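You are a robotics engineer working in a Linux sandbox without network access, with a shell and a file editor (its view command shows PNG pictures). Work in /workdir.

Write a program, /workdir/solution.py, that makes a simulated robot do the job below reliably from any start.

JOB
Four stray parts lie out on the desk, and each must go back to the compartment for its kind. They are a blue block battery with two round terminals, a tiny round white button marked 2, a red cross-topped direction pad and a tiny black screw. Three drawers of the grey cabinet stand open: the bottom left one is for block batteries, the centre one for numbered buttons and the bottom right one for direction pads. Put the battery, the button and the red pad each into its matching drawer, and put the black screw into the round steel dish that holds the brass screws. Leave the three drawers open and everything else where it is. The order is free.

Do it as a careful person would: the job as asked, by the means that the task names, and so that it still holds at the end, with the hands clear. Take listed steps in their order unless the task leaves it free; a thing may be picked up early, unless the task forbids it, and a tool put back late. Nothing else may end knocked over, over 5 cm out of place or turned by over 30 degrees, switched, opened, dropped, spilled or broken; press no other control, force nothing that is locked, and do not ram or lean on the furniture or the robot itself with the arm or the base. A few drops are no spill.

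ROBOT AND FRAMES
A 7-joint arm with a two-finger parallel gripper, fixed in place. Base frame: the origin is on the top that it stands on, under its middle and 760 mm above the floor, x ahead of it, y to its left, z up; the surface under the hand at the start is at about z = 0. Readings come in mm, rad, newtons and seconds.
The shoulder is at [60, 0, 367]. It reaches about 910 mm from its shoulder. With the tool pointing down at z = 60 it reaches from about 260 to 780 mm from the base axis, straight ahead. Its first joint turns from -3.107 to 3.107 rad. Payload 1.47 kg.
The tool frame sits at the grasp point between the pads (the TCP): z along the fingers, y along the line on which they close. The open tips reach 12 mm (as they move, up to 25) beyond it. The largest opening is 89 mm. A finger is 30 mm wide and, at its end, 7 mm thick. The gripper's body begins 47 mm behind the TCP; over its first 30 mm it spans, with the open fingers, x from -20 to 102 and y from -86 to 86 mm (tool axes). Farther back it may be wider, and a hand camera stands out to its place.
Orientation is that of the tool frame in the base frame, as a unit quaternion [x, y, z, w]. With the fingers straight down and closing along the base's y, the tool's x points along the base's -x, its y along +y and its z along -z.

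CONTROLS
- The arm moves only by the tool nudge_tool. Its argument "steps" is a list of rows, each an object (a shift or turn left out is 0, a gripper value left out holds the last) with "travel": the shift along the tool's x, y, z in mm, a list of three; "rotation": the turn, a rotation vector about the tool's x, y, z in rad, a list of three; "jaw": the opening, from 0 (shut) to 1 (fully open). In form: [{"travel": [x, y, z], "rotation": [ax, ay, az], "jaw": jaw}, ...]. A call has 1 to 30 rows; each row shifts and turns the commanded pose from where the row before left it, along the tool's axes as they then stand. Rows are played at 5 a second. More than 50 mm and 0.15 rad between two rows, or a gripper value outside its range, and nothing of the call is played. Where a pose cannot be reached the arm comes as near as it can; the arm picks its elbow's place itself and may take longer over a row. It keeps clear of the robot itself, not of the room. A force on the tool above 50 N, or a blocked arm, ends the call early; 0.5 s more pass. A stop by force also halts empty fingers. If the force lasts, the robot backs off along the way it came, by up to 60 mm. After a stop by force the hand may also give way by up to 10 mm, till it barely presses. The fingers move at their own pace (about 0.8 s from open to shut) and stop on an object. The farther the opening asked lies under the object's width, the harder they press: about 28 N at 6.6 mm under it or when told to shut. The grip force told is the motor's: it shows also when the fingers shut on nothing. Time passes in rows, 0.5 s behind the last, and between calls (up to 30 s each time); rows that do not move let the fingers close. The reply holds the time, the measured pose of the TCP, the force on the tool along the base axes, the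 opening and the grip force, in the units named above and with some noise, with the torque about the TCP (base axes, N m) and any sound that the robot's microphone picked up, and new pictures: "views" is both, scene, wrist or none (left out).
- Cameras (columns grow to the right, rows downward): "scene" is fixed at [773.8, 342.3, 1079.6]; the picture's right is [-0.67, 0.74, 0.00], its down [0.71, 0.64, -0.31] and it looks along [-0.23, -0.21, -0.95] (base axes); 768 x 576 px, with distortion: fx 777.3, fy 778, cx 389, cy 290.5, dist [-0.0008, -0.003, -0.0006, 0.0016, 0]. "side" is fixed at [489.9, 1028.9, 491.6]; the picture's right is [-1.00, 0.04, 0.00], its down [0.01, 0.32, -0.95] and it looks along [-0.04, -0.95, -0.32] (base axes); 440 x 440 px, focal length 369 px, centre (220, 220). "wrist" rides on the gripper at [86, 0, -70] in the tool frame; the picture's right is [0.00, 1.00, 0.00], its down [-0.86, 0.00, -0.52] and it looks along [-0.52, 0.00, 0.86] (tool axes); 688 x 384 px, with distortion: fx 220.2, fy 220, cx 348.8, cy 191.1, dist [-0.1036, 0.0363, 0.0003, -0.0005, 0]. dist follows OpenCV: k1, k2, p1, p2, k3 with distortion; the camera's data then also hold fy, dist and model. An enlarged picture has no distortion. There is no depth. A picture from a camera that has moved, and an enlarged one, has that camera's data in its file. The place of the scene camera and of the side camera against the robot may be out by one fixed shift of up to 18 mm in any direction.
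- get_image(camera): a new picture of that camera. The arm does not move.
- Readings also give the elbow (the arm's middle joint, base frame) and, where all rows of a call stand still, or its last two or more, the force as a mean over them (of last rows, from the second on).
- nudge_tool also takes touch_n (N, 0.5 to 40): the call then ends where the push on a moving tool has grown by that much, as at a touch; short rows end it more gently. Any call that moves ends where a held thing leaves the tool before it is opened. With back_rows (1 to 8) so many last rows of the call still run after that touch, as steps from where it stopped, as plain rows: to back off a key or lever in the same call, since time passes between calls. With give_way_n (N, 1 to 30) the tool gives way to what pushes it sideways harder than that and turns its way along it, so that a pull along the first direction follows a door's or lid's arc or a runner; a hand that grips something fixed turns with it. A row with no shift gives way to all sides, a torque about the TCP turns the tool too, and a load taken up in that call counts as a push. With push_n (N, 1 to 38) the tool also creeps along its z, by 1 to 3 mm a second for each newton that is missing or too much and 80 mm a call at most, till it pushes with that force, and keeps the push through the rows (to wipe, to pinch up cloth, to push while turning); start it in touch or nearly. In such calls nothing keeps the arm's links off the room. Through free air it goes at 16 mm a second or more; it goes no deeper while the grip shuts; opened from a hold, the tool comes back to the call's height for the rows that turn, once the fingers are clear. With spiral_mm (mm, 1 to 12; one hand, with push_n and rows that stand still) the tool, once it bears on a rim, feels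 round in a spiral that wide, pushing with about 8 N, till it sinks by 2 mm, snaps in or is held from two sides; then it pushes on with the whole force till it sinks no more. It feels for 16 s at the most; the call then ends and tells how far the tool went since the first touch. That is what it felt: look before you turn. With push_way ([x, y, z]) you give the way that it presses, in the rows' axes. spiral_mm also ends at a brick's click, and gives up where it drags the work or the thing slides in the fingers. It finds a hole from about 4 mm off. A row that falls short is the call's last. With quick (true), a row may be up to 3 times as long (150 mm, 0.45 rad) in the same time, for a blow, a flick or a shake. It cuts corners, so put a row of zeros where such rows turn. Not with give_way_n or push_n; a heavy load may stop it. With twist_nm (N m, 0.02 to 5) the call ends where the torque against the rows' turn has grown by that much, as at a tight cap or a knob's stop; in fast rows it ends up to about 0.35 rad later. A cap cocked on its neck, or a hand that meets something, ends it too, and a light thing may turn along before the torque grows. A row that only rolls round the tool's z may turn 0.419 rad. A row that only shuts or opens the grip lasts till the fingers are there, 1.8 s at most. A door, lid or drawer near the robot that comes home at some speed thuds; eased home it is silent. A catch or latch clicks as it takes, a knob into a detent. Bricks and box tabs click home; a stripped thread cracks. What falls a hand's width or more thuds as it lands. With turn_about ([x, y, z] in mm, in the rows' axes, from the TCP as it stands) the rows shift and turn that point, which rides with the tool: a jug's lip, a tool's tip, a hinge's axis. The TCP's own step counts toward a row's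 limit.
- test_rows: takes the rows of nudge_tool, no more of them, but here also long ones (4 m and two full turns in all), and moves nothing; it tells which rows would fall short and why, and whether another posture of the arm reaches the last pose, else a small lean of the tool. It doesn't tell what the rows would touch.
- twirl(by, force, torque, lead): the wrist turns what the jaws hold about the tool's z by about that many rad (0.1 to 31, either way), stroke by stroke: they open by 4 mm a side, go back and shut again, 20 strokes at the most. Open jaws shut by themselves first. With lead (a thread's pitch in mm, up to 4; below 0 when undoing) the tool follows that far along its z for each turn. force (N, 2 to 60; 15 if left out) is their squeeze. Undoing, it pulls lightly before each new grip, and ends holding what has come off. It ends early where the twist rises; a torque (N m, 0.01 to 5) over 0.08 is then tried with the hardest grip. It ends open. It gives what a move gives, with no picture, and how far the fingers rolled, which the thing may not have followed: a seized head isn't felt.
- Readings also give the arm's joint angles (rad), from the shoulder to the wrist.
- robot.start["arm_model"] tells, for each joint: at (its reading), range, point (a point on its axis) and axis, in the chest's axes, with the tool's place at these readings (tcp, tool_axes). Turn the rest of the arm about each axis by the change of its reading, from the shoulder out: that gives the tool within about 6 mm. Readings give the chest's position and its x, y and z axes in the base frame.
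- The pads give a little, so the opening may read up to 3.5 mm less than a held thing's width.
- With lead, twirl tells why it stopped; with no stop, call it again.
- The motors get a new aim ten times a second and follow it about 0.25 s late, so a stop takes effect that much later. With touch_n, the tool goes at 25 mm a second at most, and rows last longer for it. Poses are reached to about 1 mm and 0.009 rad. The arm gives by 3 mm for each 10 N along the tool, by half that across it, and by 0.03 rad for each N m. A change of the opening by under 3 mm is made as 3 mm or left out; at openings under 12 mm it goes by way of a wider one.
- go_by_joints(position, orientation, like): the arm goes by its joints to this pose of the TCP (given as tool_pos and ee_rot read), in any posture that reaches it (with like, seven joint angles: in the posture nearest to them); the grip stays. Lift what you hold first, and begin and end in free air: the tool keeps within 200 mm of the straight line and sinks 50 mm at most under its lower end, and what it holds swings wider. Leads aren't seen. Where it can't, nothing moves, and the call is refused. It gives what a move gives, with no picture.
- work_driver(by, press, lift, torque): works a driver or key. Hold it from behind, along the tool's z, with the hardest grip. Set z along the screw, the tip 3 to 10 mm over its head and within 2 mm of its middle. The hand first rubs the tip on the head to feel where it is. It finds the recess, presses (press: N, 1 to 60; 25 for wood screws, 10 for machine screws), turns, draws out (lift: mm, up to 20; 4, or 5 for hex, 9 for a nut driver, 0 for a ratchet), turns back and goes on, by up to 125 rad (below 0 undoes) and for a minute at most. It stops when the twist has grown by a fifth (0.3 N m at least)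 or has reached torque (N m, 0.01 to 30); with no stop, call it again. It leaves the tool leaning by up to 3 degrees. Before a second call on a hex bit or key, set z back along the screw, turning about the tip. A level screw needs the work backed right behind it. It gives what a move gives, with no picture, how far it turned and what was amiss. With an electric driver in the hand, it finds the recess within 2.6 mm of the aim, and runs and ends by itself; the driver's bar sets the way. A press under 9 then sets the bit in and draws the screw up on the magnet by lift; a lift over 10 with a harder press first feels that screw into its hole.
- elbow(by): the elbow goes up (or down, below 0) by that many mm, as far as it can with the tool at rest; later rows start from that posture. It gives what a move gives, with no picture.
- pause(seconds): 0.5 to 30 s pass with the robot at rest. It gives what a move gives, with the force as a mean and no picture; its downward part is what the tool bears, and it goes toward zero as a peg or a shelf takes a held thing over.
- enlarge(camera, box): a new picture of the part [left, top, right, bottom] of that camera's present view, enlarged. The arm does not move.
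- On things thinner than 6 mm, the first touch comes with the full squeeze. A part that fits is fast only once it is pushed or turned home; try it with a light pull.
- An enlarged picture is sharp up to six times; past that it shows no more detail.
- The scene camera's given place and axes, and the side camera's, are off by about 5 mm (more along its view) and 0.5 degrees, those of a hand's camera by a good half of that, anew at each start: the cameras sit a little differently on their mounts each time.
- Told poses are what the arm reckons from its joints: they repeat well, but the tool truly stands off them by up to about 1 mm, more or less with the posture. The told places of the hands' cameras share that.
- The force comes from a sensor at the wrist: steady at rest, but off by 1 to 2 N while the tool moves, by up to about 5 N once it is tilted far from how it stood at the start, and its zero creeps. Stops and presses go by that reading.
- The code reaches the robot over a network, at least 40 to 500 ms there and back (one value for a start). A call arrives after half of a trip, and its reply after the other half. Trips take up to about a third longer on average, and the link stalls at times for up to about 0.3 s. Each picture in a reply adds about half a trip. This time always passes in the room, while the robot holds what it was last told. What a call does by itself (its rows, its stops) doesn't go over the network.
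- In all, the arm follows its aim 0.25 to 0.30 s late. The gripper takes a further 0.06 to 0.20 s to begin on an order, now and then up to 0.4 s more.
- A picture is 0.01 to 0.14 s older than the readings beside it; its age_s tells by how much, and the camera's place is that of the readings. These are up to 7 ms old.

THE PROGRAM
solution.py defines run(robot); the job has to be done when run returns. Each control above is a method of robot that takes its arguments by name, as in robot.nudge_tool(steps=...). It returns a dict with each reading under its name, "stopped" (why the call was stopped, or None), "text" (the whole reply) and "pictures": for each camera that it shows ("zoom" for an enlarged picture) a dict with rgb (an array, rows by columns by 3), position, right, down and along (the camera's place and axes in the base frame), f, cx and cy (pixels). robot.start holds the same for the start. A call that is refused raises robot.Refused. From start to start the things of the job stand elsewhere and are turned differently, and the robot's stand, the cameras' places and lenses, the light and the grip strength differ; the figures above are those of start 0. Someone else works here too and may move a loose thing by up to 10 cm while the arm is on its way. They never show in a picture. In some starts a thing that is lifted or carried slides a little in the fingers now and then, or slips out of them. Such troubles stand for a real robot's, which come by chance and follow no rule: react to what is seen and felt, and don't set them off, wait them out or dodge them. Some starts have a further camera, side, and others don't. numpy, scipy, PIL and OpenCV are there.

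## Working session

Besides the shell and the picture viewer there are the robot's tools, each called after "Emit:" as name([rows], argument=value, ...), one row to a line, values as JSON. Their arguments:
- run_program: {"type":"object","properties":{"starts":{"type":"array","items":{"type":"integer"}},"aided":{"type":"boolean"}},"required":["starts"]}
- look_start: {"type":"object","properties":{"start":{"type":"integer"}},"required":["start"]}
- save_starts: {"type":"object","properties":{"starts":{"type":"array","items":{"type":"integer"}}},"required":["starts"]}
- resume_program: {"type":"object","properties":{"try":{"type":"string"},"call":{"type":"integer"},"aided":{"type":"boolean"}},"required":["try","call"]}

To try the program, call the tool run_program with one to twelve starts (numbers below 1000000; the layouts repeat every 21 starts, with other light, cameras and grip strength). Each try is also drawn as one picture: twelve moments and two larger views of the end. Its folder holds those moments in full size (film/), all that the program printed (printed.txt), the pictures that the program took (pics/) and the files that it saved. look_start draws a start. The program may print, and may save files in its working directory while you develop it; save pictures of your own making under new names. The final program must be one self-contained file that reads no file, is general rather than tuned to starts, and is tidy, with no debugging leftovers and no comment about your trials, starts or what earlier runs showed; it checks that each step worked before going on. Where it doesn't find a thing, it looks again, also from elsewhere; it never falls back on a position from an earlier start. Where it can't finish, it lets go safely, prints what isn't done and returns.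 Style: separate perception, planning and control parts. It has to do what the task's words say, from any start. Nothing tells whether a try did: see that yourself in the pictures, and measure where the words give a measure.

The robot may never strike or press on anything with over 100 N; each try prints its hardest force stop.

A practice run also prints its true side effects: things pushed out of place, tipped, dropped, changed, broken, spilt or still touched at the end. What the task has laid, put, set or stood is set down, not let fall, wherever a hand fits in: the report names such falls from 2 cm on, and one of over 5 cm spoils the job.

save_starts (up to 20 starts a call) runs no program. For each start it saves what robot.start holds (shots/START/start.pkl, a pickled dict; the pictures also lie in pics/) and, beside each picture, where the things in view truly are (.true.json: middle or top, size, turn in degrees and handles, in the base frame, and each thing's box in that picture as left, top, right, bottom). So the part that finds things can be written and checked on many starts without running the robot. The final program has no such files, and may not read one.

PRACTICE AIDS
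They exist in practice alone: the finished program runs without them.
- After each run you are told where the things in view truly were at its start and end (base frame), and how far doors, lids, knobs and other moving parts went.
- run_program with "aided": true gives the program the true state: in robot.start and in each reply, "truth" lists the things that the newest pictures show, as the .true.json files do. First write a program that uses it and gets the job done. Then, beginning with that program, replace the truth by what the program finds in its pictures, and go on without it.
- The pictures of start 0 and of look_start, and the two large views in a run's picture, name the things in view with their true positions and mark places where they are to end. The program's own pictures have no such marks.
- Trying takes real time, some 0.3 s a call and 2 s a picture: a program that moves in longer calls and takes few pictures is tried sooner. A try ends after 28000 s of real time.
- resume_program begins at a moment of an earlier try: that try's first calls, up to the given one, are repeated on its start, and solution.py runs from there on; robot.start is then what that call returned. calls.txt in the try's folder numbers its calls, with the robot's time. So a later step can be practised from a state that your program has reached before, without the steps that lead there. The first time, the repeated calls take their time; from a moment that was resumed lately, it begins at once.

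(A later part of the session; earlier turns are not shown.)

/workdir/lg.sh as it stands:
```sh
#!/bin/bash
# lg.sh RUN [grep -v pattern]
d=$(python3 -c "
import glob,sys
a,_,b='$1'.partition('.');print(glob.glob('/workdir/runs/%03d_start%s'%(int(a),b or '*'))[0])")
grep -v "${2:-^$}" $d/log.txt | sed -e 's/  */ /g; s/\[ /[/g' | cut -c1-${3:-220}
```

```bash
cd /workdir && sed -n 1,330p src/b_perception.py
```

```text
# ======================================================================================================
# Perception
# ======================================================================================================

class View:
    """A picture with its camera. For the hand's camera, `tool` is the TCP, its axes and the opening."""

    def __init__(self, picture, tool=None, mount_error=np.zeros(3)):
        self.rgb = picture["rgb"]
        self.axes = np.array([picture["right"], picture["down"], picture["along"]], float).T
        self.told_position = np.array(picture["position"], float)
        self.focal = np.array([picture["f"], picture.get("fy") or picture["f"]], float)
        self.centre = np.array([picture["cx"], picture["cy"]], float)
        self.distortion = picture.get("dist")
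        self.tool = tool
        self.mount_error = mount_error

    @property
    def position(self):
        return self.told_position + (0.0 if self.tool is None else self.tool[1] @ self.mount_error)

    @property
    def size(self):
        return np.array(self.rgb.shape[1::-1])

    def project(self, points):
        """Pixels of points; those behind or far beside the camera come out far outside the picture."""
        local = (np.asarray(points, float) - self.position) @ self.axes
        flat = local[..., :2] / np.maximum(local[..., 2:], 1e-3)
        square = np.minimum((flat ** 2).sum(-1, keepdims=True), 9.0)
        if self.distortion is not None:
            flat = flat * (1 + self.distortion[0] * square + self.distortion[1] * square ** 2)
        return np.where(local[..., 2:] > 1.0, np.clip(flat * self.focal + self.centre, -1e4, 1e4), -1e4)

    def on_level(self, pixels, height):
        """Where the rays of pixels of an undistorted picture meet a level plane."""
        rays = self.rays(pixels)
        return self.position + rays * (height - self.position[2]) / np.minimum(rays[..., 2:], -1e-3)

    def mm_per_pixel(self, points):
        return (np.asarray(points) - self.position) @ self.axes[:, 2] / self.focal[0]

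    def sample(self, image, points, border=0.0):
        """Values of an image of this view at a grid of points."""
        pixels = self.project(points).astype(np.float32)
        return cv2.remap(image, pixels[..., 0], pixels[..., 1], cv2.INTER_LINEAR, borderValue=(border,) * 3)

    def logs(self, blur=0.8, white=1.0, black=10):
        """Logarithms of the three colours, whose differences depend little on the amount of light."""
        return np.log(cv2.GaussianBlur((self.rgb / white).astype(np.float32), (0, 0), blur) + black)

    def rays(self, pixels):
        """Directions through pixels of an undistorted picture, scaled to unit depth."""
        flat = (np.asarray(pixels, float) - self.centre) / self.focal
        return np.concatenate([flat, np.ones_like(flat[..., :1])], axis=-1) @ self.axes.T

    def outline(self, corner_sets):
        """Mask of the pixels that convex bodies cover."""
        mask = np.zeros(self.rgb.shape[:2], np.uint8)
        for corners in corner_sets:
            ahead = corners[(corners - self.position) @ self.axes[:, 2] > 5]
            if len(ahead) >= 3:
                cv2.fillConvexPoly(mask, cv2.convexHull((self.project(ahead) * 8).astype(np.int32)), 1, shift=3)
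        return mask > 0

    def hand_mask(self):
        if self.tool is None:
            return np.zeros(self.rgb.shape[:2], bool)
        tcp, axes, opening = self.tool
        boxes = hand_boxes(opening)[:13] + np.array([[-2.0], [2.0]])
        return self.outline(box_corners(boxes) @ axes.T + tcp)

    def sees(self, points, cabinet=None, hollow=None):
        """Which points lie in the picture and are hidden neither by the hand nor by the cabinet."""
        pixels = self.project(points).round().astype(int)
        seen = ((pixels >= 2) & (pixels < self.size - 2)).all(-1)
        pixels = np.clip(pixels, 0, self.size - 1)
        seen &= ~self.hand_mask()[pixels[..., 1], pixels[..., 0]]
        if cabinet is not None:
            seen &= ~sight_blocked(cabinet.to_local(self.position), cabinet.to_local(points),
                                   cabinet.boxes(hollow) + np.array([[0.8], [-0.8]]))
        return seen


def sight_blocked(eyes, points, boxes):
    """Whether the lines from eyes to points pass through any of the axis-aligned boxes."""
    inverse = 1 / np.where(np.abs(points - eyes) < 1e-6, 1e-6, points - eyes)
    blocked = np.zeros(inverse.shape[:-1], bool)
    for low, high in boxes:
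        first, second = (low - eyes) * inverse, (high - eyes) * inverse
        enter, leave = np.minimum(first, second).max(-1), np.maximum(first, second).min(-1)
        blocked |= (enter < leave) & (enter < 1) & (leave > 0)
    return blocked


class Raster:
    """A square grid on a level plane; rows run along y and columns along x."""

    def __init__(self, centre, half_width, cell):
        self.cell = cell
        self.count = int(2 * half_width / cell) + 1
        self.corner = np.asarray(centre, float)[:2] - half_width

    def points(self, height):
        x, y = np.meshgrid(*(start + self.cell * np.arange(self.count) for start in self.corner))
        return np.stack([x, y, np.full_like(x, height)], axis=-1)

    def index(self, points):
        cells = np.clip(((points[..., :2] - self.corner) / self.cell + 0.5).astype(int), 0, self.count - 1)
        return cells[..., 1], cells[..., 0]


def disc(radius):
    size = 2 * max(int(round(radius)), 0) + 1
    return cv2.getStructuringElement(cv2.MORPH_ELLIPSE, (size, size))


def morph(mask, operation, radius):
    return cv2.morphologyEx(mask.astype(np.uint8), operation, disc(radius)) > 0


def local_background(logs, pixels):
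    """Median of a log image over windows about `pixels` wide."""
    shrink = max(pixels / 31, 1.0)
    small = cv2.resize(logs, None, fx=1 / shrink, fy=1 / shrink, interpolation=cv2.INTER_AREA)
    coded = np.clip((small - 2.2) * 72 + 0.5, 0, 255).astype(np.uint8)
    median = cv2.medianBlur(coded, int(pixels / shrink) | 1).astype(np.float32) / 72 + 2.2
    return cv2.resize(median, logs.shape[1::-1], interpolation=cv2.INTER_LINEAR)


def sample_lines(lines, spacing):
    """Points along line segments, with their directions."""
    points, directions = [], []
    for start, end in np.array(lines, float):
        count = max(int(np.linalg.norm(end - start) / spacing), 3)
        points.append(np.linspace(start, end, count))
        directions.append(np.tile(unit(end - start), (count, 1)))
    return np.concatenate(points), np.concatenate(directions)


def fit_edges(views, model, start, spread, reaches, visible):
    """Move a model's edges onto the edges of pictures.

    model(view, parameters) gives points on its edges and their directions, visible(view, points,
    parameters) tells which of them to use, and `reaches` are the distances searched in successive
    rounds. Returns the parameters and the share of the visible points that found an edge.
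    """
    start = np.array(start, float)
    parameters, images = start, [view.logs() for view in views]
    for reach in reaches:
        matches, tried = [], 0
        for view, image in zip(views, images):
            points, directions = model(view, parameters)
            used = np.flatnonzero(visible(view, points, parameters))
            pixels, scale = view.project(points[used]), view.mm_per_pixel(points[used])
            normals = unit(view.project(points[used] + directions[used]) - pixels)[:, ::-1] * [-1, 1]
            offsets = np.linspace(-1, 1, 41) * np.maximum(reach / scale, 2.0)[:, None]
            sides = [pixels[:, None] + (offsets + side)[..., None] * normals[:, None] for side in (-0.8, 0.8)]
            before, after = ([map_coordinates(image[..., c], [s[..., 1], s[..., 0]], order=1, mode="nearest")
                              for c in range(3)] for s in sides)
            step = np.linalg.norm(np.array(after) - before, axis=0)
            best = (step * np.exp(-0.7 * np.linspace(-1, 1, 41) ** 2)).argmax(1)
            rows = np.arange(len(used))
            found = (step[rows, best] > 0.08) & (best > 1) & (best < 39)
            targets = pixels + offsets[rows, best, None] * normals
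            matches.append((view, used[found], targets[found], normals[found] * scale[found, None]))
            tried += len(used)

        def misses(values):
            return np.concatenate([((view.project(model(view, values)[0][used]) - targets) * normals).sum(1)
                                   for view, used, targets, normals in matches])

        parameters = least_squares(lambda values: np.r_[misses(values), (values - start) / spread], parameters,
                                   loss="cauchy", f_scale=reach / 4, x_scale=spread).x
    return parameters, (np.abs(misses(parameters)) < 0.5 * reaches[-1]).sum() / max(tried, 30)


def measure_mount_error(views):
    """Offset of the hand's camera from its told place, in tool axes, from the outline of the fingers."""
    def model(view, error):
        tcp, axes, opening = view.tool
        half, tip, lines = opening / 2, fingertip(opening), []
        for side in (-1, 1):
            lines += [[(x, side * (half + y), tip + z) for x, y, z in line] for line in FINGER_OUTLINE]
        points, directions = sample_lines(lines, 1.5)
        return (points - error + view.mount_error) @ axes.T + tcp, directions @ axes.T

    def visible(view, points, _):
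        return ((view.project(points) > 8) & (view.project(points) < view.size - 8)).all(-1)

    def darkness(error):
        """Contrast between a fringe just outside the outline and one just inside it."""
        total = 0.0
        for view, image in zip(views, images):
            points, directions = model(view, error)
            pixels = view.project(points)
            normals = unit(view.project(points + directions) - pixels)[:, ::-1] * [-1, 1]
            normals *= np.repeat([-1, 1], len(points) // 2)[:, None] * 0.8 / view.mm_per_pixel(points)[:, None]
            outer, inner = (map_coordinates(image, (pixels + side * normals).T[::-1], order=1, mode="nearest")
                            for side in (1, -1))
            total += np.clip(outer - inner, -0.6, 0.6).sum()
        return total

    images = [view.logs(2.0).mean(-1) for view in views]
    coarse = max((np.array(error) for error in product(np.arange(-6, 6.1, 1.5), repeat=3)), key=darkness)
    return fit_edges(views, model, coarse, np.full(3, 3.0), (1.5, 1.0, 0.7), visible)


def guess_cabinet(views, around=np.zeros(3), half_width=1000.0, cell=4.0, yaws=np.radians(np.arange(0, 360, 3))):
    """The cabinet pose that best explains the yellow drawer labels, and how many labels support it."""
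    raster, probe = Raster(around, half_width, cell), Cabinet(np.zeros(3), 0.0)
    rows = []
    for row in range(3):
        grid, evidence = raster.points(LABEL_HEIGHT + row * ROW_PITCH), 0.0
        for view in views:
            red, green, blue = np.moveaxis(view.logs(), -1, 0)
            yellow = view.sample(green - blue - np.abs(red - green), grid)
            yellow = cv2.GaussianBlur(yellow, (0, 0), 4.0 / cell)
            yellow = cv2.morphologyEx(yellow, cv2.MORPH_TOPHAT, np.ones((int(70 / cell),) * 2, np.uint8))
            evidence = np.maximum(evidence, np.tanh(np.maximum(yellow - 0.03, 0) / 0.12))
        rows.append(evidence)
    best = (-np.inf, None)
    for yaw in yaws:
        score = 0.0
        for drawer in product((-1, 0, 1), (0, 1, 2)):
            for aside, weight in ((-17, 0.5), (17, 0.5), (-48, -0.4), (48, -0.4)):
                shift = yaw_matrix(yaw)[:2, :2] @ [probe.front(drawer), drawer[0] * DRAWER_PITCH + aside]
                score = score + weight * np.roll(rows[drawer[1]], -np.round(shift / cell).astype(int), (1, 0))
        origins = raster.points(0.0)
        score[origins @ heading(yaw) > -150] = -np.inf
        peak = np.unravel_index(score.argmax(), score.shape)
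        best = max(best, (score[peak], Cabinet(origins[peak], yaw)), key=lambda item: item[0])
    return best[1], best[0]


def drawer_lines(cabinet, drawer, depth=100.0):
    """The edges of an open drawer: its front's foot and sides, its rim back to a depth, and its handle's lip."""
    y, z, front = drawer[0] * DRAWER_PITCH, drawer[1] * ROW_PITCH, cabinet.front(drawer)
    foot, rim, lip = z + DRAWER_BOTTOM, z + DRAWER_RIM, front + HANDLE_DEPTH
    lines = [[(front, y - 45, foot), (front, y + 45, foot)], [(front - 2, y - 45, rim), (front - 2, y + 45, rim)],
             [(lip, y - 28, z + HANDLE_HEIGHT), (lip, y + 28, z + HANDLE_HEIGHT)]]
    for side in (-1, 1):
        edge, wall = y + side * DRAWER_HALF, y + side * (DRAWER_HALF - 1)
        lines.append([(front - 2, edge, foot + 5), (front - 2, edge, rim - 5)])
        lines.append([(max(front - depth, CABINET_FRONT + 2), wall, rim), (front - 7, wall, rim)])
    return lines


def fit_cabinet(views, guess, reaches=(6.0, 4.0, 2.5, 2.0)):
    """Refine a cabinet pose on the edges of its open drawers; also gives the share of edges found.

    What error is left in the place and the aim of the hand's camera is fitted along with it.
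    """
    points, directions = sample_lines(sum((drawer_lines(guess, d) for d in DRAWER_OF.values()), []), 5.0)

    def posed(values):
        return replace(guess, origin=np.r_[values[:2], 0.0], yaw=values[2])

    def model(view, values):
        shift, turn = values[3:].reshape(2, 3) @ view.tool[1].T
        edges = posed(values).to_base(points) - shift
        return edges - np.cross(turn, edges - view.position), directions @ posed(values).axes.T

    def visible(view, _, values):
        return view.sees(posed(values).to_base(points), posed(values))

    start, spread = np.r_[guess.origin[:2], guess.yaw, np.zeros(6)], np.r_[10, 10, 0.06, [0.3] * 3, [0.001] * 3]
    values, share = fit_edges(views, model, start, spread, reaches, visible)
    return posed(values), share


def measure_push(view, cabinet, drawer):
    """From a view from above, how far a drawer is slid in: where its front's outline lies best on the edges."""
    logs, pushes, scores = view.logs(1.0), np.arange(-6.0, 121.0), []
    lip = HANDLE_DEPTH, HANDLE_HEIGHT
    lines = [[(x, -half, z), (x, half, z)] for (x, z), half in
             ((lip, HANDLE_HALF), ((0, DRAWER_RIM), DRAWER_HALF - 4), ((-DRAWER_WALL, DRAWER_FLOOR), DRAWER_HALF - 8))]
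    lines += [[(8, y, HANDLE_HEIGHT), (HANDLE_DEPTH, y, HANDLE_HEIGHT)] for y in (-HANDLE_HALF, HANDLE_HALF)]
    outline, directions = sample_lines(lines, 2.0)
    for push in pushes:
        moved = cabinet.with_push(drawer, push)
        points = moved.to_base(outline + (moved.front(drawer), drawer[0] * DRAWER_PITCH, drawer[1] * ROW_PITCH))
        across = 1.5 * unit(np.cross(directions @ moved.axes.T, points - view.position))
        before, after = view.sample(logs, np.array([points - across, points + across]))
        steps = np.tanh(np.linalg.norm(after - before, axis=1) / 0.25)[view.sees(points + 5 * UP, moved, drawer)]
        scores.append(steps.sum() / max(len(steps), 0.7 * len(points)))
    return float(pushes[np.argmax(scores)])


def measure_white(view, cabinet):
    """The colour of the light, from the grey fronts of the open drawers."""
    spots = cabinet.to_base([(DRAWER_FRONT, column * DRAWER_PITCH + y, row * ROW_PITCH + z)
                             for column, row in DRAWER_OF.values() for y in range(-44, 45, 4) for z in (60, 64, 68)])
    colours = view.sample(view.rgb, spots[None])[0][view.sees(spots, cabinet)] + 1.0
    return np.median(colours / colours[:, 1:2], axis=0)


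def warmth_and_hue(view, white):
    """For each pixel, how far its colour lies from blue towards orange, and from yellow towards red."""
    red, green, blue = np.moveaxis(view.logs(1.2, white, 3), -1, 0)
    return red - blue, red - 2 * green + blue


def wood_mask(view, white):
    """Pixels with the desk's hue, be they shaded or paled by a sheen."""
    warmth, hue = warmth_and_hue(view, white)
    light = view.logs(1.2).mean(-1)
    return (warmth > 0.18) & (warmth < 0.95) & (hue > -0.1) & (hue < 0.15) & (light > np.median(light) - 1.3)


def is_blue(logs):
    return (logs[..., 2] - logs[..., 0] > 0.42) & (logs[..., 2] - logs[..., 1] > 0.28)


def part_mask(view, logs, kind, scale):
    """Pixels with the colour of a kind of part; `scale` is mm per pixel."""
    red, green, blue = np.moveaxis(logs, -1, 0)
    if kind == "battery":
        mask = morph(is_blue(logs), cv2.MORPH_OPEN, 0.5 / scale)
    elif kind == "pad":
        mask = red - green > 0.62
    else:
        contrast = logs - local_background(logs, (45 if kind == "button" else 22) / scale)
        if kind == "button":
            mask = (contrast[..., 2] - contrast[..., 0] > 0.14) & (contrast[..., 2] > 0.03) & (red - blue < 0.3)
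        else:
            mask = contrast.mean(-1) < np.interp(scale, (0.3, 1.0), (-0.7, -0.35))
    gap = {"battery": 4.0, "pad": 0.0, "button": 1.5, "screw": 0.7}[kind]
    return morph(mask, cv2.MORPH_CLOSE, gap / scale) & ~view.hand_mask()
```

```bash
cd /workdir && sed -n 330,610p src/b_perception.py
```

```text
def blobs(mask, smallest, largest):
    """Connected regions of a mask within a range of pixel counts, as (pixels, mask of the region)."""
    count, labels, stats, _ = cv2.connectedComponentsWithStats(mask.astype(np.uint8))
    for label in range(1, count):
        if smallest <= stats[label, cv2.CC_STAT_AREA] <= largest:
            region = labels == label
            yield np.argwhere(region)[:, ::-1], region


def likeness(measured, low, high):
    """1 within a range, falling off outside of it."""
    return float(np.exp(-(np.log(max(measured, 1e-3) / np.clip(measured, low, high)) / 0.25) ** 2))


def surroundings(view, region, scale):
    """The pixels from 3 to 7 mm around a region."""
    return morph(region, cv2.MORPH_DILATE, 7 / scale) & ~morph(region, cv2.MORPH_DILATE, 3 / scale) & ~view.hand_mask()


def measure_small_part(view, kind, pixels, region, logs, is_wood):
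    """A button, pad or screw; the quality tells how well size and shade fit, and whether it lies free."""
    size = PART_SIZE[kind]
    spots = view.on_level(pixels, size[2] / 2)
    centre, scale = spots.mean(0), float(view.mm_per_pixel(spots.mean(0)))
    variances, directions = np.linalg.eigh(np.cov(spots[:, :2].T) + np.eye(2) * scale ** 2 / 12)
    width, length = np.sqrt(16 * variances)
    widths, lengths = {"button": ((9, 14), (9, 19)), "pad": ((19, 28), (22, 33)),
                       "screw": ((2.2, 4.5 + scale), (6.5 - 2 * scale, 10 + scale))}[kind]
    ring = surroundings(view, region, scale)
    quality = likeness(width, *widths) * likeness(length, *lengths) * ring.any()
    if quality > 0.1:
        quality *= np.interp(is_wood[ring].mean(), (0.4, 0.9) if kind == "button" else (0.15, 0.6), (0, 1))
        if kind == "button":
            quality *= np.interp(abs(np.percentile(logs[region] @ (1, 0, -1), 30)), (0.15, 0.3), (1, 0))
        elif kind == "screw":
            dark, middle, bright = np.percentile(logs[ring].mean(-1), (10, 50, 90))
            blackness = (middle - np.percentile(logs[region].mean(-1), 15)) / np.interp(scale, (0.3, 1.0), (1.6, 0.7))
            quality *= np.interp(blackness, (0.55, 1.0), (0, 1)) * np.interp(bright - dark, (0.15, 0.5), (1, 0.65))
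    return Part(kind, centre, np.arctan2(directions[1, 1], directions[0, 1]), size, float(quality))


def measure_battery(view, pixels, region, logs, cabinet):
    """Fit the block, standing or lying, to a blue region; the quality is how well the outlines agree.

    Faces seen at a slant may mirror their surroundings, so it counts for little if they are not blue.
    """
    spot = view.on_level(pixels.mean(0), 22.0)
    scale = float(view.mm_per_pixel(spot))
    step = max(int(0.5 / scale), 1)
    low = np.maximum(pixels.min(0) - int(25 / scale), 0)
    high = np.minimum(pixels.max(0) + int(25 / scale), view.size)
    rows, columns = np.mgrid[low[1]:high[1]:step, low[0]:high[0]:step]
    in_front = view.position + view.rays(np.stack([columns, rows], axis=-1)) * (scale * view.focal[0] - 25)
    visible = region[rows, columns] | view.sees(in_front, cabinet)

    def filled(outline):
        hull = cv2.convexHull(((outline - low) / step * 16).astype(np.int32))
        return (cv2.fillConvexPoly(np.zeros(rows.shape, np.uint8), hull, 1, shift=4) > 0) & visible

    def block(values, size):
        return Part("battery", np.r_[values[:2], size[2] / 2], values[2] / 15, size)

    def mismatch(values, size):
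        part = block(values, size)
        corners, facing = view.project(part.corners()), unit(view.position - part.centre) @ yaw_matrix(part.yaw)
        whole, plain = filled(corners), filled(corners[(CORNER_SIGNS * facing > 0.4).any(1)])
        return ((blob & ~whole).sum() + 0.25 * (whole & ~blob).sum() + 0.75 * (plain & ~blob).sum()) / blob.sum()

    blob, fits = filled(pixels), []
    length, width, height = PART_SIZE["battery"]
    rests = {(length, width, height): 0.0, (height, length, width): 0.06, (height, width, length): 0.08}
    for size, doubt in rests.items():
        x, y, _ = view.on_level(np.argwhere(blob).mean(0)[::-1] * step + low, size[2] / 2)
        starts = sorted((np.array([x, y, 15 * yaw]) for yaw in np.arange(0, np.pi, np.pi / 12)),
                        key=lambda values: mismatch(values, size))
        for start in starts[:3]:
            options = {"initial_simplex": start + 2.5 * np.eye(4, 3), "xatol": 0.2, "fatol": 0.003}
            fit = minimize(mismatch, start, (size,), method="Nelder-Mead", options=options)
            fits.append((fit.fun + doubt, block(fit.x, size)))
    error, part = min(fits, key=lambda fit: fit[0])
    blue_share = is_blue(logs[rows, columns][blob]).mean()
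    blue_around = ((logs[..., 2] - logs[..., 0])[surroundings(view, region, scale)] > 0.45).mean()
    part.quality = float(np.interp(error, (0.12, 0.45), (1, 0)) * np.interp(blue_share, (0.5, 0.64), (0, 1))
                         * np.interp(blue_around, (0.25, 0.5), (1, 0)))
    return part


def find_parts(view, kind, white, cabinet, near=None):
    """Things on the desk that may be a part of this kind, the likeliest first."""
    aim = view.on_level(view.size / 2, 0.0) if near is None else near
    scale = float(view.mm_per_pixel(aim))
    smallest, largest = {"battery": (200, 3000), "button": (35, 330), "pad": (200, 1000), "screw": (4, 70)}[kind]
    logs = view.logs(max(0.7, 0.5 / scale), white, 3) if kind == "battery" else view.logs(max(0.6, 0.25 / scale), white)
    is_wood, parts = wood_mask(view, white), []
    for pixels, region in blobs(part_mask(view, logs, kind, scale), smallest / scale ** 2, largest / scale ** 2):
        spot = view.on_level(pixels.mean(0), PART_SIZE[kind][2] / 2)
        cut_off = (pixels.min(0) < 1).any() or (pixels.max(0) > view.size - 2).any()
        if cut_off or np.linalg.norm(spot[:2]) > 1000 or not view.sees(spot, cabinet):
            continue
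        if kind == "battery":
            parts.append(measure_battery(view, pixels, region, logs, cabinet))
        else:
            parts.append(measure_small_part(view, kind, pixels, region, logs, is_wood))
    return sorted((part for part in parts if part.quality > 0.25), key=lambda part: -part.quality)


def circle_evidence(view, cabinet, raster, height, radius, tolerance):
    """For each cell of a level, how much of a circle around it the picture's edges follow."""
    grid = raster.points(height)
    seen = view.sees(grid, cabinet) & ~sight_blocked(view.position, grid, STAND + np.array([[-2.0], [2.0]]))
    seen = morph(seen, cv2.MORPH_ERODE, 2).astype(np.float32)
    scale = max(view.mm_per_pixel(grid.mean((0, 1))), 0.2)
    along_y, along_x = np.gradient(view.sample(view.logs(0.6 * raster.cell / scale).mean(-1), grid), raster.cell)
    strength, direction = seen * np.tanh(np.hypot(along_x, along_y) / 0.04), np.arctan2(along_y, along_x)
    y, x = raster.cell * np.mgrid[-55:56, -55:56]
    ring = np.exp(-((np.hypot(x, y) - radius) / tolerance) ** 2)
    radial = sum(cv2.filter2D(strength * wave(2 * direction), -1, ring * wave(2 * np.arctan2(y, x)))
                 for wave in (np.cos, np.sin))
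    return radial / np.maximum(cv2.filter2D(seen, -1, ring), 0.65 * ring.sum())


def find_dishes(view, cabinet, near, half_width):
    """Places around `near` where edges run in a circle of the dish's size, as (quality, centre of the rim)."""
    raster = Raster(near, half_width, max(half_width / 250, 1.0))
    score = circle_evidence(view, cabinet, raster, DISH_RIM, DISH_RADIUS - 1.5, 3.0)
    peaks = (score > 0.42) & (score == cv2.dilate(score, disc(25 / raster.cell)))
    return sorted(zip(score[peaks], raster.points(DISH_RIM)[peaks]), key=lambda sighting: -sighting[0])


def measure_dish(view, cabinet, near, leeway):
    """From close by, where both the rim and the edge of the dish's floor fit best, as (quality, centre of the rim)."""
    raster = Raster(near, DISH_RADIUS + leeway + 8, 1.0)
    score = sum(circle_evidence(view, cabinet, raster, height, radius, 1.2)
                for height, radius in ((DISH_RIM, DISH_RADIUS), (DISH_FLOOR, DISH_FLOOR_RADIUS))) / 2
    centres = raster.points(DISH_RIM)
    allowed = np.linalg.norm((centres - near)[..., :2], axis=-1) <= leeway
    return score[allowed].max(), centres[allowed][score[allowed].argmax()]


def brass_area(view, white, rim_centre):
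    """How many square mm of a dish's floor have the colour of brass."""
    grid = Raster(rim_centre, 28.0, 0.5).points(DISH_FLOOR)
    warmth, hue = (view.sample(image, grid) for image in warmth_and_hue(view, white))
    return ((warmth > np.median(warmth) + 0.25) & (hue < 0.1)).sum() * 0.25


def floor_things(view, raster, height, usable):
    """Mask of what lies on a plain floor: whatever differs from its surroundings in light or colour."""
    logs = view.sample(view.logs(1.0), raster.points(height), border=3.0)
    _, nearest = cv2.distanceTransformWithLabels((~usable).astype(np.uint8), cv2.DIST_L2, 3,
                                                 labelType=cv2.DIST_LABEL_PIXEL)
    filled = logs[usable][nearest - 1] if usable.any() else logs
    contrast = filled - local_background(filled, 45 / raster.cell)
    tint = np.diff(filled, axis=-1)
    coloured = np.linalg.norm(tint - np.median(tint[usable], axis=0), axis=-1) > 0.25
    things = ((np.abs(contrast.mean(-1)) > 0.2) | coloured) & usable
    return morph(morph(things, cv2.MORPH_CLOSE, 2 / raster.cell), cv2.MORPH_OPEN, 1 / raster.cell)


class Clutter:
    """Loose things, given as (top height, footprint mask) and kept as distances from the footprints."""

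    def __init__(self, raster, layers):
        self.raster, self.layers = raster, []
        for top, mask in layers:
            outside, inside = (cv2.distanceTransform(side.astype(np.uint8), cv2.DIST_L2, 3) for side in (~mask, mask))
            self.layers.append((top, (np.clip(outside - inside, -200, 200) - 0.5) * raster.cell))

    def gap(self, points):
        cells = self.raster.index(points)
        return np.min([np.maximum(distance[cells], points[..., 2] - top) for top, distance in self.layers], axis=0)


class DeskMap:
    """The room that things on the desk may fill: whatever a picture shows bare desk through is empty."""
    LEVELS = (2.0, 14.0, 28.0, 50.0, 80.0, 100.0)

    def __init__(self, cabinet, white):
        self.raster, self.white = Raster(cabinet.to_base([260, 180, 0]), 640, 3.0), white
        x, y, _ = np.moveaxis(cabinet.to_local(self.raster.points(0.0)), -1, 0)
        at_cabinet = (x < DRAWER_FRONT + HANDLE_DEPTH + 4) & (np.abs(y) < CABINET_HALF + 4)
        self.filled = [~at_cabinet for _ in self.LEVELS[1:]]

    def add(self, view):
        bare = morph(wood_mask(view, self.white) & ~view.hand_mask(), cv2.MORPH_OPEN, 2).astype(np.float32)
        for height, filled in zip(self.LEVELS, self.filled):
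            filled &= view.sample(bare, self.raster.points(height)) < 0.9

    def forget(self, part):
        """Clear the room of a part that has been taken away."""
        distance = np.linalg.norm(self.raster.points(0.0)[..., :2] - part.centre[:2], axis=-1)
        for filled in self.filled:
            filled &= distance > part.radius + 3

    def clutter(self, parts=(), without=()):
        """The map as obstacles, with known parts added and with discs, as (centre, radius), left out."""
        grid, layers = self.raster.points(0.0), []

        def around(centre, radius):
            return np.linalg.norm(grid[..., :2] - centre[:2], axis=-1) < radius

        support = ~np.any([np.zeros(grid.shape[:2], bool)] + [around(*spot) for spot in without], axis=0)
        for top, filled in zip(self.LEVELS[1:], self.filled):
            layers.append((top, morph(filled & support, cv2.MORPH_OPEN, 1)))
            support = morph(layers[-1][1], cv2.MORPH_DILATE, 1)
        layers += [(part.size[2] + 4, around(part.centre, part.radius + 1)) for part in parts]
        return Clutter(self.raster, layers)


@dataclass
class Snapshot:
    """The floor of a drawer or of the dish as it looked from `stance`, in a picture framing `frame`."""
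    stance: np.ndarray
    frame: np.ndarray
    floor: np.ndarray
    picture: np.ndarray


@dataclass
class Place:
    """A level floor to set a part down on, within `half` of its centre, and what already lies there."""
    name: str
    centre: np.ndarray
    yaw: float
    half: np.ndarray
    contents: Clutter
    snapshot: Snapshot = None
    drawer: tuple = None

    def spot(self, local):
        return np.c_[local, np.zeros(len(local))] @ yaw_matrix(self.yaw).T + self.centre


def drawer_place(view, cabinet, kind, stance, frame):
    """What lies in a drawer is taken to be as tall as the kind of part that it is for."""
    drawer = DRAWER_OF[kind]
    low, high = cabinet.inside(drawer)
    centre, half = cabinet.to_base(np.r_[(low + high)[:2] / 2, low[2]]), (high - low)[:2] / 2
    raster = Raster(centre, 150, 0.75)
    grid = raster.points(centre[2])
    floor = (np.abs((grid - centre) @ cabinet.axes)[..., :2] < half - 4).all(-1)
    floor[floor] = view.sees(grid[floor], cabinet, drawer)
    floor = morph(floor, cv2.MORPH_ERODE, 3)
    things = floor_things(view, raster, centre[2], floor)
    contents = Clutter(raster, [(centre[2] + PART_SIZE[kind][2] + (4 if kind == "battery" else 0), things)])
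    snapshot = Snapshot(stance, frame, floor, view.sample(view.logs(1.0), grid))
    return Place("drawer", centre, cabinet.yaw, half - 10, contents, snapshot, drawer)


def dish_place(view, rim_centre, stance, frame):
    centre = np.r_[rim_centre[:2], DISH_FLOOR]
    raster = Raster(centre, 120, 0.5)
    grid = raster.points(DISH_FLOOR)
    radius = np.linalg.norm(grid - centre, axis=-1)
    screws = floor_things(view, raster, DISH_FLOOR, radius < DISH_FLOOR_RADIUS - 6)
    wall = (radius > DISH_FLOOR_RADIUS - 4) & (radius < DISH_RADIUS + 1)
    contents = Clutter(raster, [(DISH_FLOOR + 3, screws), (DISH_RIM, wall)])
    snapshot = Snapshot(stance, frame, radius < DISH_FLOOR_RADIUS, view.sample(view.logs(1.0), grid))
    return Place("dish", centre, 0.0, np.full(2, 18.0), contents, snapshot)


def open_place(clutter, cabinet):
    """A bare stretch of the desk before the cabinet."""
    local = np.array(list(product(range(190, 281, 10), range(-120, 161, 10), [0.0])))
    spots = cabinet.to_base(local)
    elbow_room = np.minimum(clutter.gap(spots), 70.0) - 0.1 * np.linalg.norm(local - [210, 0, 0], axis=1)
    return Place("desk", spots[elbow_room.argmax()], cabinet.yaw, np.full(2, 10.0), clutter)


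def newcomer_area(place, view):
    """Area of the largest patch of a place's floor that looks unlike anything near it did before."""
    raster, before, floor = place.contents.raster, place.snapshot.picture, place.snapshot.floor
    now, near = view.sample(view.logs(1.0), raster.points(place.centre[2])), disc(1.0 / raster.cell)
    now = now - np.median((now - before)[floor], axis=0)
    change = np.maximum(now - cv2.dilate(before, near), cv2.erode(before, near) - now).max(-1)
    changed = morph((change > 0.12) & floor, cv2.MORPH_CLOSE, 1.5 / raster.cell)
    return max((len(pixels) for pixels, _ in blobs(changed, 1, np.inf)), default=0) * raster.cell ** 2
```

```bash
cd /workdir && ./lg.sh 18.18 '^    #' 200 | head -90; ls runs | tail -8; cat t26.py
```

```text
 guess_cabinet [Cab([716. 56.] 135.00), 7.3764243] 0.4s
LOOK 0 find_cabinet f 205 eye [347. -22. 325.] [207. 0. -31.]
 guess_cabinet [Cab([700. 40.] 135.00), 4.3085656] 0.5s
LOOK 1 find_cabinet f 338 eye [348. -22. 325.] [207. 0. -31.]
 guess_cabinet [Cab([706. 42.] 135.00), 4.384202] 0.1s
 fit_cabinet [Cab([710.2 44.9] 135.05), 0.84] 0.1s
 measure_white [1.2 1. 0.8] 0.0s
LOOK 2 look_over f 511 eye [387. -75. 382.] [316. 0. 14.]
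LOOK 3 look_at_fingers f 513 eye [387. -75. 382.] [316. 0. 14.]
 measure_mount_error [[-1.5 -1.4 -1.1], 1.00] 0.2s
 find_dishes [[0.48, [309.1 195.4 24. ]]] 0.4s
LOOK 4 look_over f 529 eye [178. -69. 388.] [316. 0. 16.]
 find_parts [Part(button [499.1 157.7] yaw 109 h 10 q 1.00)] 0.0s
LOOK 5 look_over f 501 eye [171. 166. 385.] [317. -0. 15.]
 find_parts [Part(button [500. 159.] yaw 71 h 10 q 1.00)] 0.0s
 find_parts [Part(pad [461.8 59.3] yaw 70 h 8 q 1.00)] 0.0s
 find_parts [Part(screw [396.4 -93.3] yaw 4 h 4 q 1.00), Part(screw [507.9 161.8] yaw 94 h 4 q 0.61)] 0.1s
LOOK 6 look_over f 403 eye [156. 399. 375.] [417. 3. 18.]
 find_parts [Part(screw [395.7 -90.6] yaw 2 h 4 q 1.00), Part(screw [516.3 -325.1] yaw 155 h 4 q 0.45)] 0.2s
 find_dishes [[0.46, [492.9 -357.4 24. ]]] 0.4s
 straighten None 0.5s
LOOK 7 look_over f 410 eye [342. 325. 391.] [114. 27. 23.]
 find_dishes [[0.72, [281.4 186.9 24. ]]] 0.4s
LOOK 8 look_over f 400 eye [388. 175. 382.] [114. 0. 19.]
 find_parts [Part(button [499. 162.3] yaw 169 h 10 q 1.00), Part(button [424.4 405.6] yaw 76 h 10 q 0.38), Part(button [341.6 325.2] yaw 168 h 10 q 0.32)] 0.1s
 find_parts [Part(screw [97.7 219.1] yaw 150 h 4 q 0.61), Part(screw [560. 186.9] yaw 103 h 4 q 0.32)] 0.1s
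 find_dishes [[0.78, [281.7 185.7 24. ]]] 0.4s
LOOK 9 survey f 474 eye [303. 2. 182.] [136. -0. -23.]
 find_parts [Part(battery [692.3 17.9] yaw 124 h 45 q 0.66)] 0.1s
 find_dishes [[0.45, [633.4 37. 24. ]]] 0.4s
 fit_cabinet [Cab([714. 44.7] 135.24), 0.74] 0.2s
LOOK 10 look_into f 375 eye [29. -120. 265.] [-58. 2. 13.]
 measure_push 1.00 0.1s
 fit_cabinet [Cab([713.5 43.9] 134.93), 0.74] 0.3s
 straighten None 0.5s
LOOK 11 inspect f 649 eye [235. 5. 148.] [77. -0. -20.]
 find_parts [Part(battery [692.6 19.5] yaw 124 h 45 q 0.92)] 0.3s
 plan_transfer None 1.0s
PRINT battery: it cannot be carried straight from where it lies
LOOK 12 inspect f 824 eye [237. 14. 153.] [132. 1. -7.]
 find_parts [Part(battery [692.8 17.6] yaw 124 h 45 q 0.92)] 0.2s
 plan_transfer None 1.0s
 straighten None 0.6s
PRINT drawer: the arm did not get where it was sent
LOOK 13 look_into f 360 eye [29. -1. 339.] [-96. -1. 12.]
 measure_push 106.00 0.1s
LOOK 14 inspect f 804 eye [229. 25. 156.] [140. 0. -8.]
 find_parts [Part(battery [692.3 18.1] yaw 125 h 45 q 0.87)] 0.2s
 plan_transfer None 1.1s
 straighten None 0.7s
PRINT drawer: the arm did not get where it was sent
LOOK 15 look_into f 361 eye [29. -2. 340.] [-96. -1. 12.]
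 measure_push 0.00 0.1s
PRINT battery: no clear way leads to a drawer's handle
 straighten None 0.5s
LOOK 16 look_into f 389 eye [30. -118. 280.] [8. -1. 9.]
 measure_push -1.00 0.1s
 fit_cabinet [Cab([713.5 44. ] 134.94), 0.75] 0.3s
LOOK 17 inspect f 604 eye [230. 17. 150.] [82. -4. -34.]
 find_parts [Part(battery [692.8 19.2] yaw 126 h 45 q 0.85)] 0.2s
 plan_transfer None 1.0s
PRINT battery: it cannot be carried straight from where it lies
LOOK 18 inspect f 744 eye [235. 21. 151.] [87. 0. -22.]
 find_parts [Part(battery [693.5 19.2] yaw 126 h 45 q 0.84)] 0.3s
 plan_transfer None 1.0s
 straighten None 0.6s
LOOK 19 look_into f 366 eye [32. -0. 341.] [10. -0. 12.]
 measure_push 109.00 0.1s
LOOK 20 inspect f 670 eye [227. 21. 157.] [82. -1. -6.]
 find_parts [Part(battery [693.5 18.6] yaw 124 h 45 q 0.89)] 0.3s
 plan_transfer None 1.0s
 straighten None 0.7s
LOOK 21 look_into f 357 eye [33. -2. 339.] [15. -0. 13.]
 measure_push -2.00 0.1s
PRINT battery: no clear way leads to a drawer's handle
 straighten None 0.5s
LOOK 22 look_into f 389 eye [32. -117. 279.] [8. -0. 9.]
 measure_push -1.00 0.1s
 fit_cabinet [Cab([713.5 44. ] 134.93), 0.77] 0.3s
LOOK 23 inspect f 620 eye [231. 17. 149.] [83. -4. -35.]
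 find_parts [Part(battery [692.1 20.1] yaw 126 h 45 q 0.83)] 0.2s
 plan_transfer None 1.1s
PRINT battery: it cannot be carried straight from where it lies
LOOK 24 inspect f 712 eye [238. 17. 150.] [83. -3. -15.]
 find_parts [Part(battery [693.9 18.6] yaw 125 h 45 q 0.85)] 0.3s
 plan_transfer None 1.2s
 straighten None 0.7s
LOOK 25 look_into f 369 eye [33. 1. 341.] [10. -0. 11.]
 measure_push 107.00 0.1s
LOOK 26 inspect f 652 eye [225. 15. 153.] [80. -0. -9.]
014_start12
015_start12
016_start12
017_start12
018_start0
018_start11
018_start13
018_start18
import re,glob,pickle,numpy as np
exec(open('src/a_models.py').read())
np.set_printoptions(suppress=True,precision=2,linewidth=200)
st=pickle.load(open('shots/13/start.pkl','rb'));m=st['arm_model'];chest=np.array(st['chest position'])
def fk(q):
    R=np.eye(3);t=np.zeros(3)
    for a,p,d in zip(m['axis'],m['point'],np.array(q)-m['at']):
        r=Rotation.from_rotvec(np.array(a)*d).as_matrix();t=t+R@(np.array(p)-r@p);R=R@r
    return R@m['tcp']+t+chest,R@np.array(m['tool_axes']).T
Q=[]
for f in glob.glob('runs/01[0-2]*/log.txt'):
    for l in open(f):
        k=re.search(r' q \[([^\]]*)\]',l)
        if k: Q.append(np.array(k.group(1).split(),float))
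Q=np.unique(Q,axis=0);S=np.array([to_stance(*fk(q)) for q in Q])
pts=np.array(m['point'])+chest;sh,el,wr=pts[1],pts[3],pts[5]
up,fo=np.linalg.norm(el-sh),np.linalg.norm(wr-el);kink=np.arccos(unit(wr-el)@m['axis'][4]);print(up,fo,kink,len(Q))
def model(S,back=247,asd=76,it=3):
    ax=attitude(S);along=ax[...,2];behind=S[:,:3]-back*along;w=behind
    for _ in range(it):
        o=w-sh;d=np.linalg.norm(o,axis=1)
        pitch=np.arcsin(o[:,2]/d)-np.arccos(np.clip((fo**2+d**2-up**2)/(2*fo*d),-1,1))-kink
        f=heading(np.arctan2(o[:,1],o[:,0]))*np.cos(pitch)[:,None]+UP*np.sin(pitch)[:,None]
        c=(f*along).sum(1);lean=unit(f-along*c[:,None]);w=behind-asd*lean
    return np.arccos(c),np.arctan2((lean*ax[...,1]).sum(1),(lean*ax[...,0]).sum(1)),np.linalg.norm(w-sh,axis=1)
b,t,d=model(S);ok=(Q[:,5]>0)&(abs(Q[:,2])<0.9)
print('bend err',np.percentile((b-Q[:,5])[ok],[0,1,10,50,90,99,100]))
print('twist err',np.percentile(wrap(-t-Q[:,6])[ok],[0,1,10,50,90,99,100]),np.percentile(wrap(t-Q[:,6])[ok],[0,1,10,50,90,99,100]))
print('q6',np.percentile(Q[:,5],[0,1,5,10,20,50]),'q3',np.percentile(abs(Q[:,2]),[50,80,90,99]))
for i in np.flatnonzero((Q[:,5]<0.55))[::3]: print(Q[i],b[i].round(2),t[i].round(2))
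print('-----')
arm=ArmModel(st);w,tw=arm.wrist(S)
def wristq(q):
    R=np.eye(3);t=np.zeros(3)
    for a,p,dq in list(zip(m['axis'],m['point'],np.array(q)-m['at']))[:5]:
        r=Rotation.from_rotvec(np.array(a)*dq).as_matrix();t=t+R@(np.array(p)-r@p);R=R@r
    return R@m['point'][5]+t+chest
W=np.array([wristq(q) for q in Q]);dt=np.linalg.norm(W-sh,axis=1);do=np.linalg.norm(w-sh,axis=1)
for name,k in(('far',ok&(dt>560)),('far steep',ok&(dt>500)&(abs(S[:,5])>0.6))):
    print(name,k.sum(),'old',np.percentile((do-dt)[k],[0,10,50,90,100]),'new',np.percentile((d-dt)[k],[0,10,50,90,100]))
print('old twist',np.percentile((tw-abs(Q[:,6]))[ok],[0,1,10,50,90,99,100]))
def model2(S,it):
    ax=attitude(S);along=ax[...,2];behind=S[:,:3]-247*along;w=behind
    for _ in range(it):
        o=w-sh;d=np.linalg.norm(o,axis=1)
        pitch=np.arcsin(o[:,2]/d)+np.arccos(np.clip((up**2+d**2-fo**2)/(2*up*d),-1,1))
        e=sh+up*(heading(np.arctan2(o[:,1],o[:,0]))*np.cos(pitch)[:,None]+UP*np.sin(pitch)[:,None])
        i=e-behind;a=unit(i-along*(i*along).sum(1,keepdims=True));w=behind+76*a
    return np.linalg.norm(w-sh,axis=1),np.arccos(np.clip(-(a*ax[...,0]).sum(-1),-1,1))
for it in (1,2):
  d2,t2=model2(S,it)
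  for name,k in(('far',ok&(dt>560)),('far steep',ok&(dt>500)&(abs(S[:,5])>0.6))):
    print(it,name,k.sum(),np.percentile((d2-dt)[k],[0,10,50,90,100]))
  print('twist',np.percentile((t2-abs(Q[:,6]))[ok],[0,1,10,50,90,99,100]))
```

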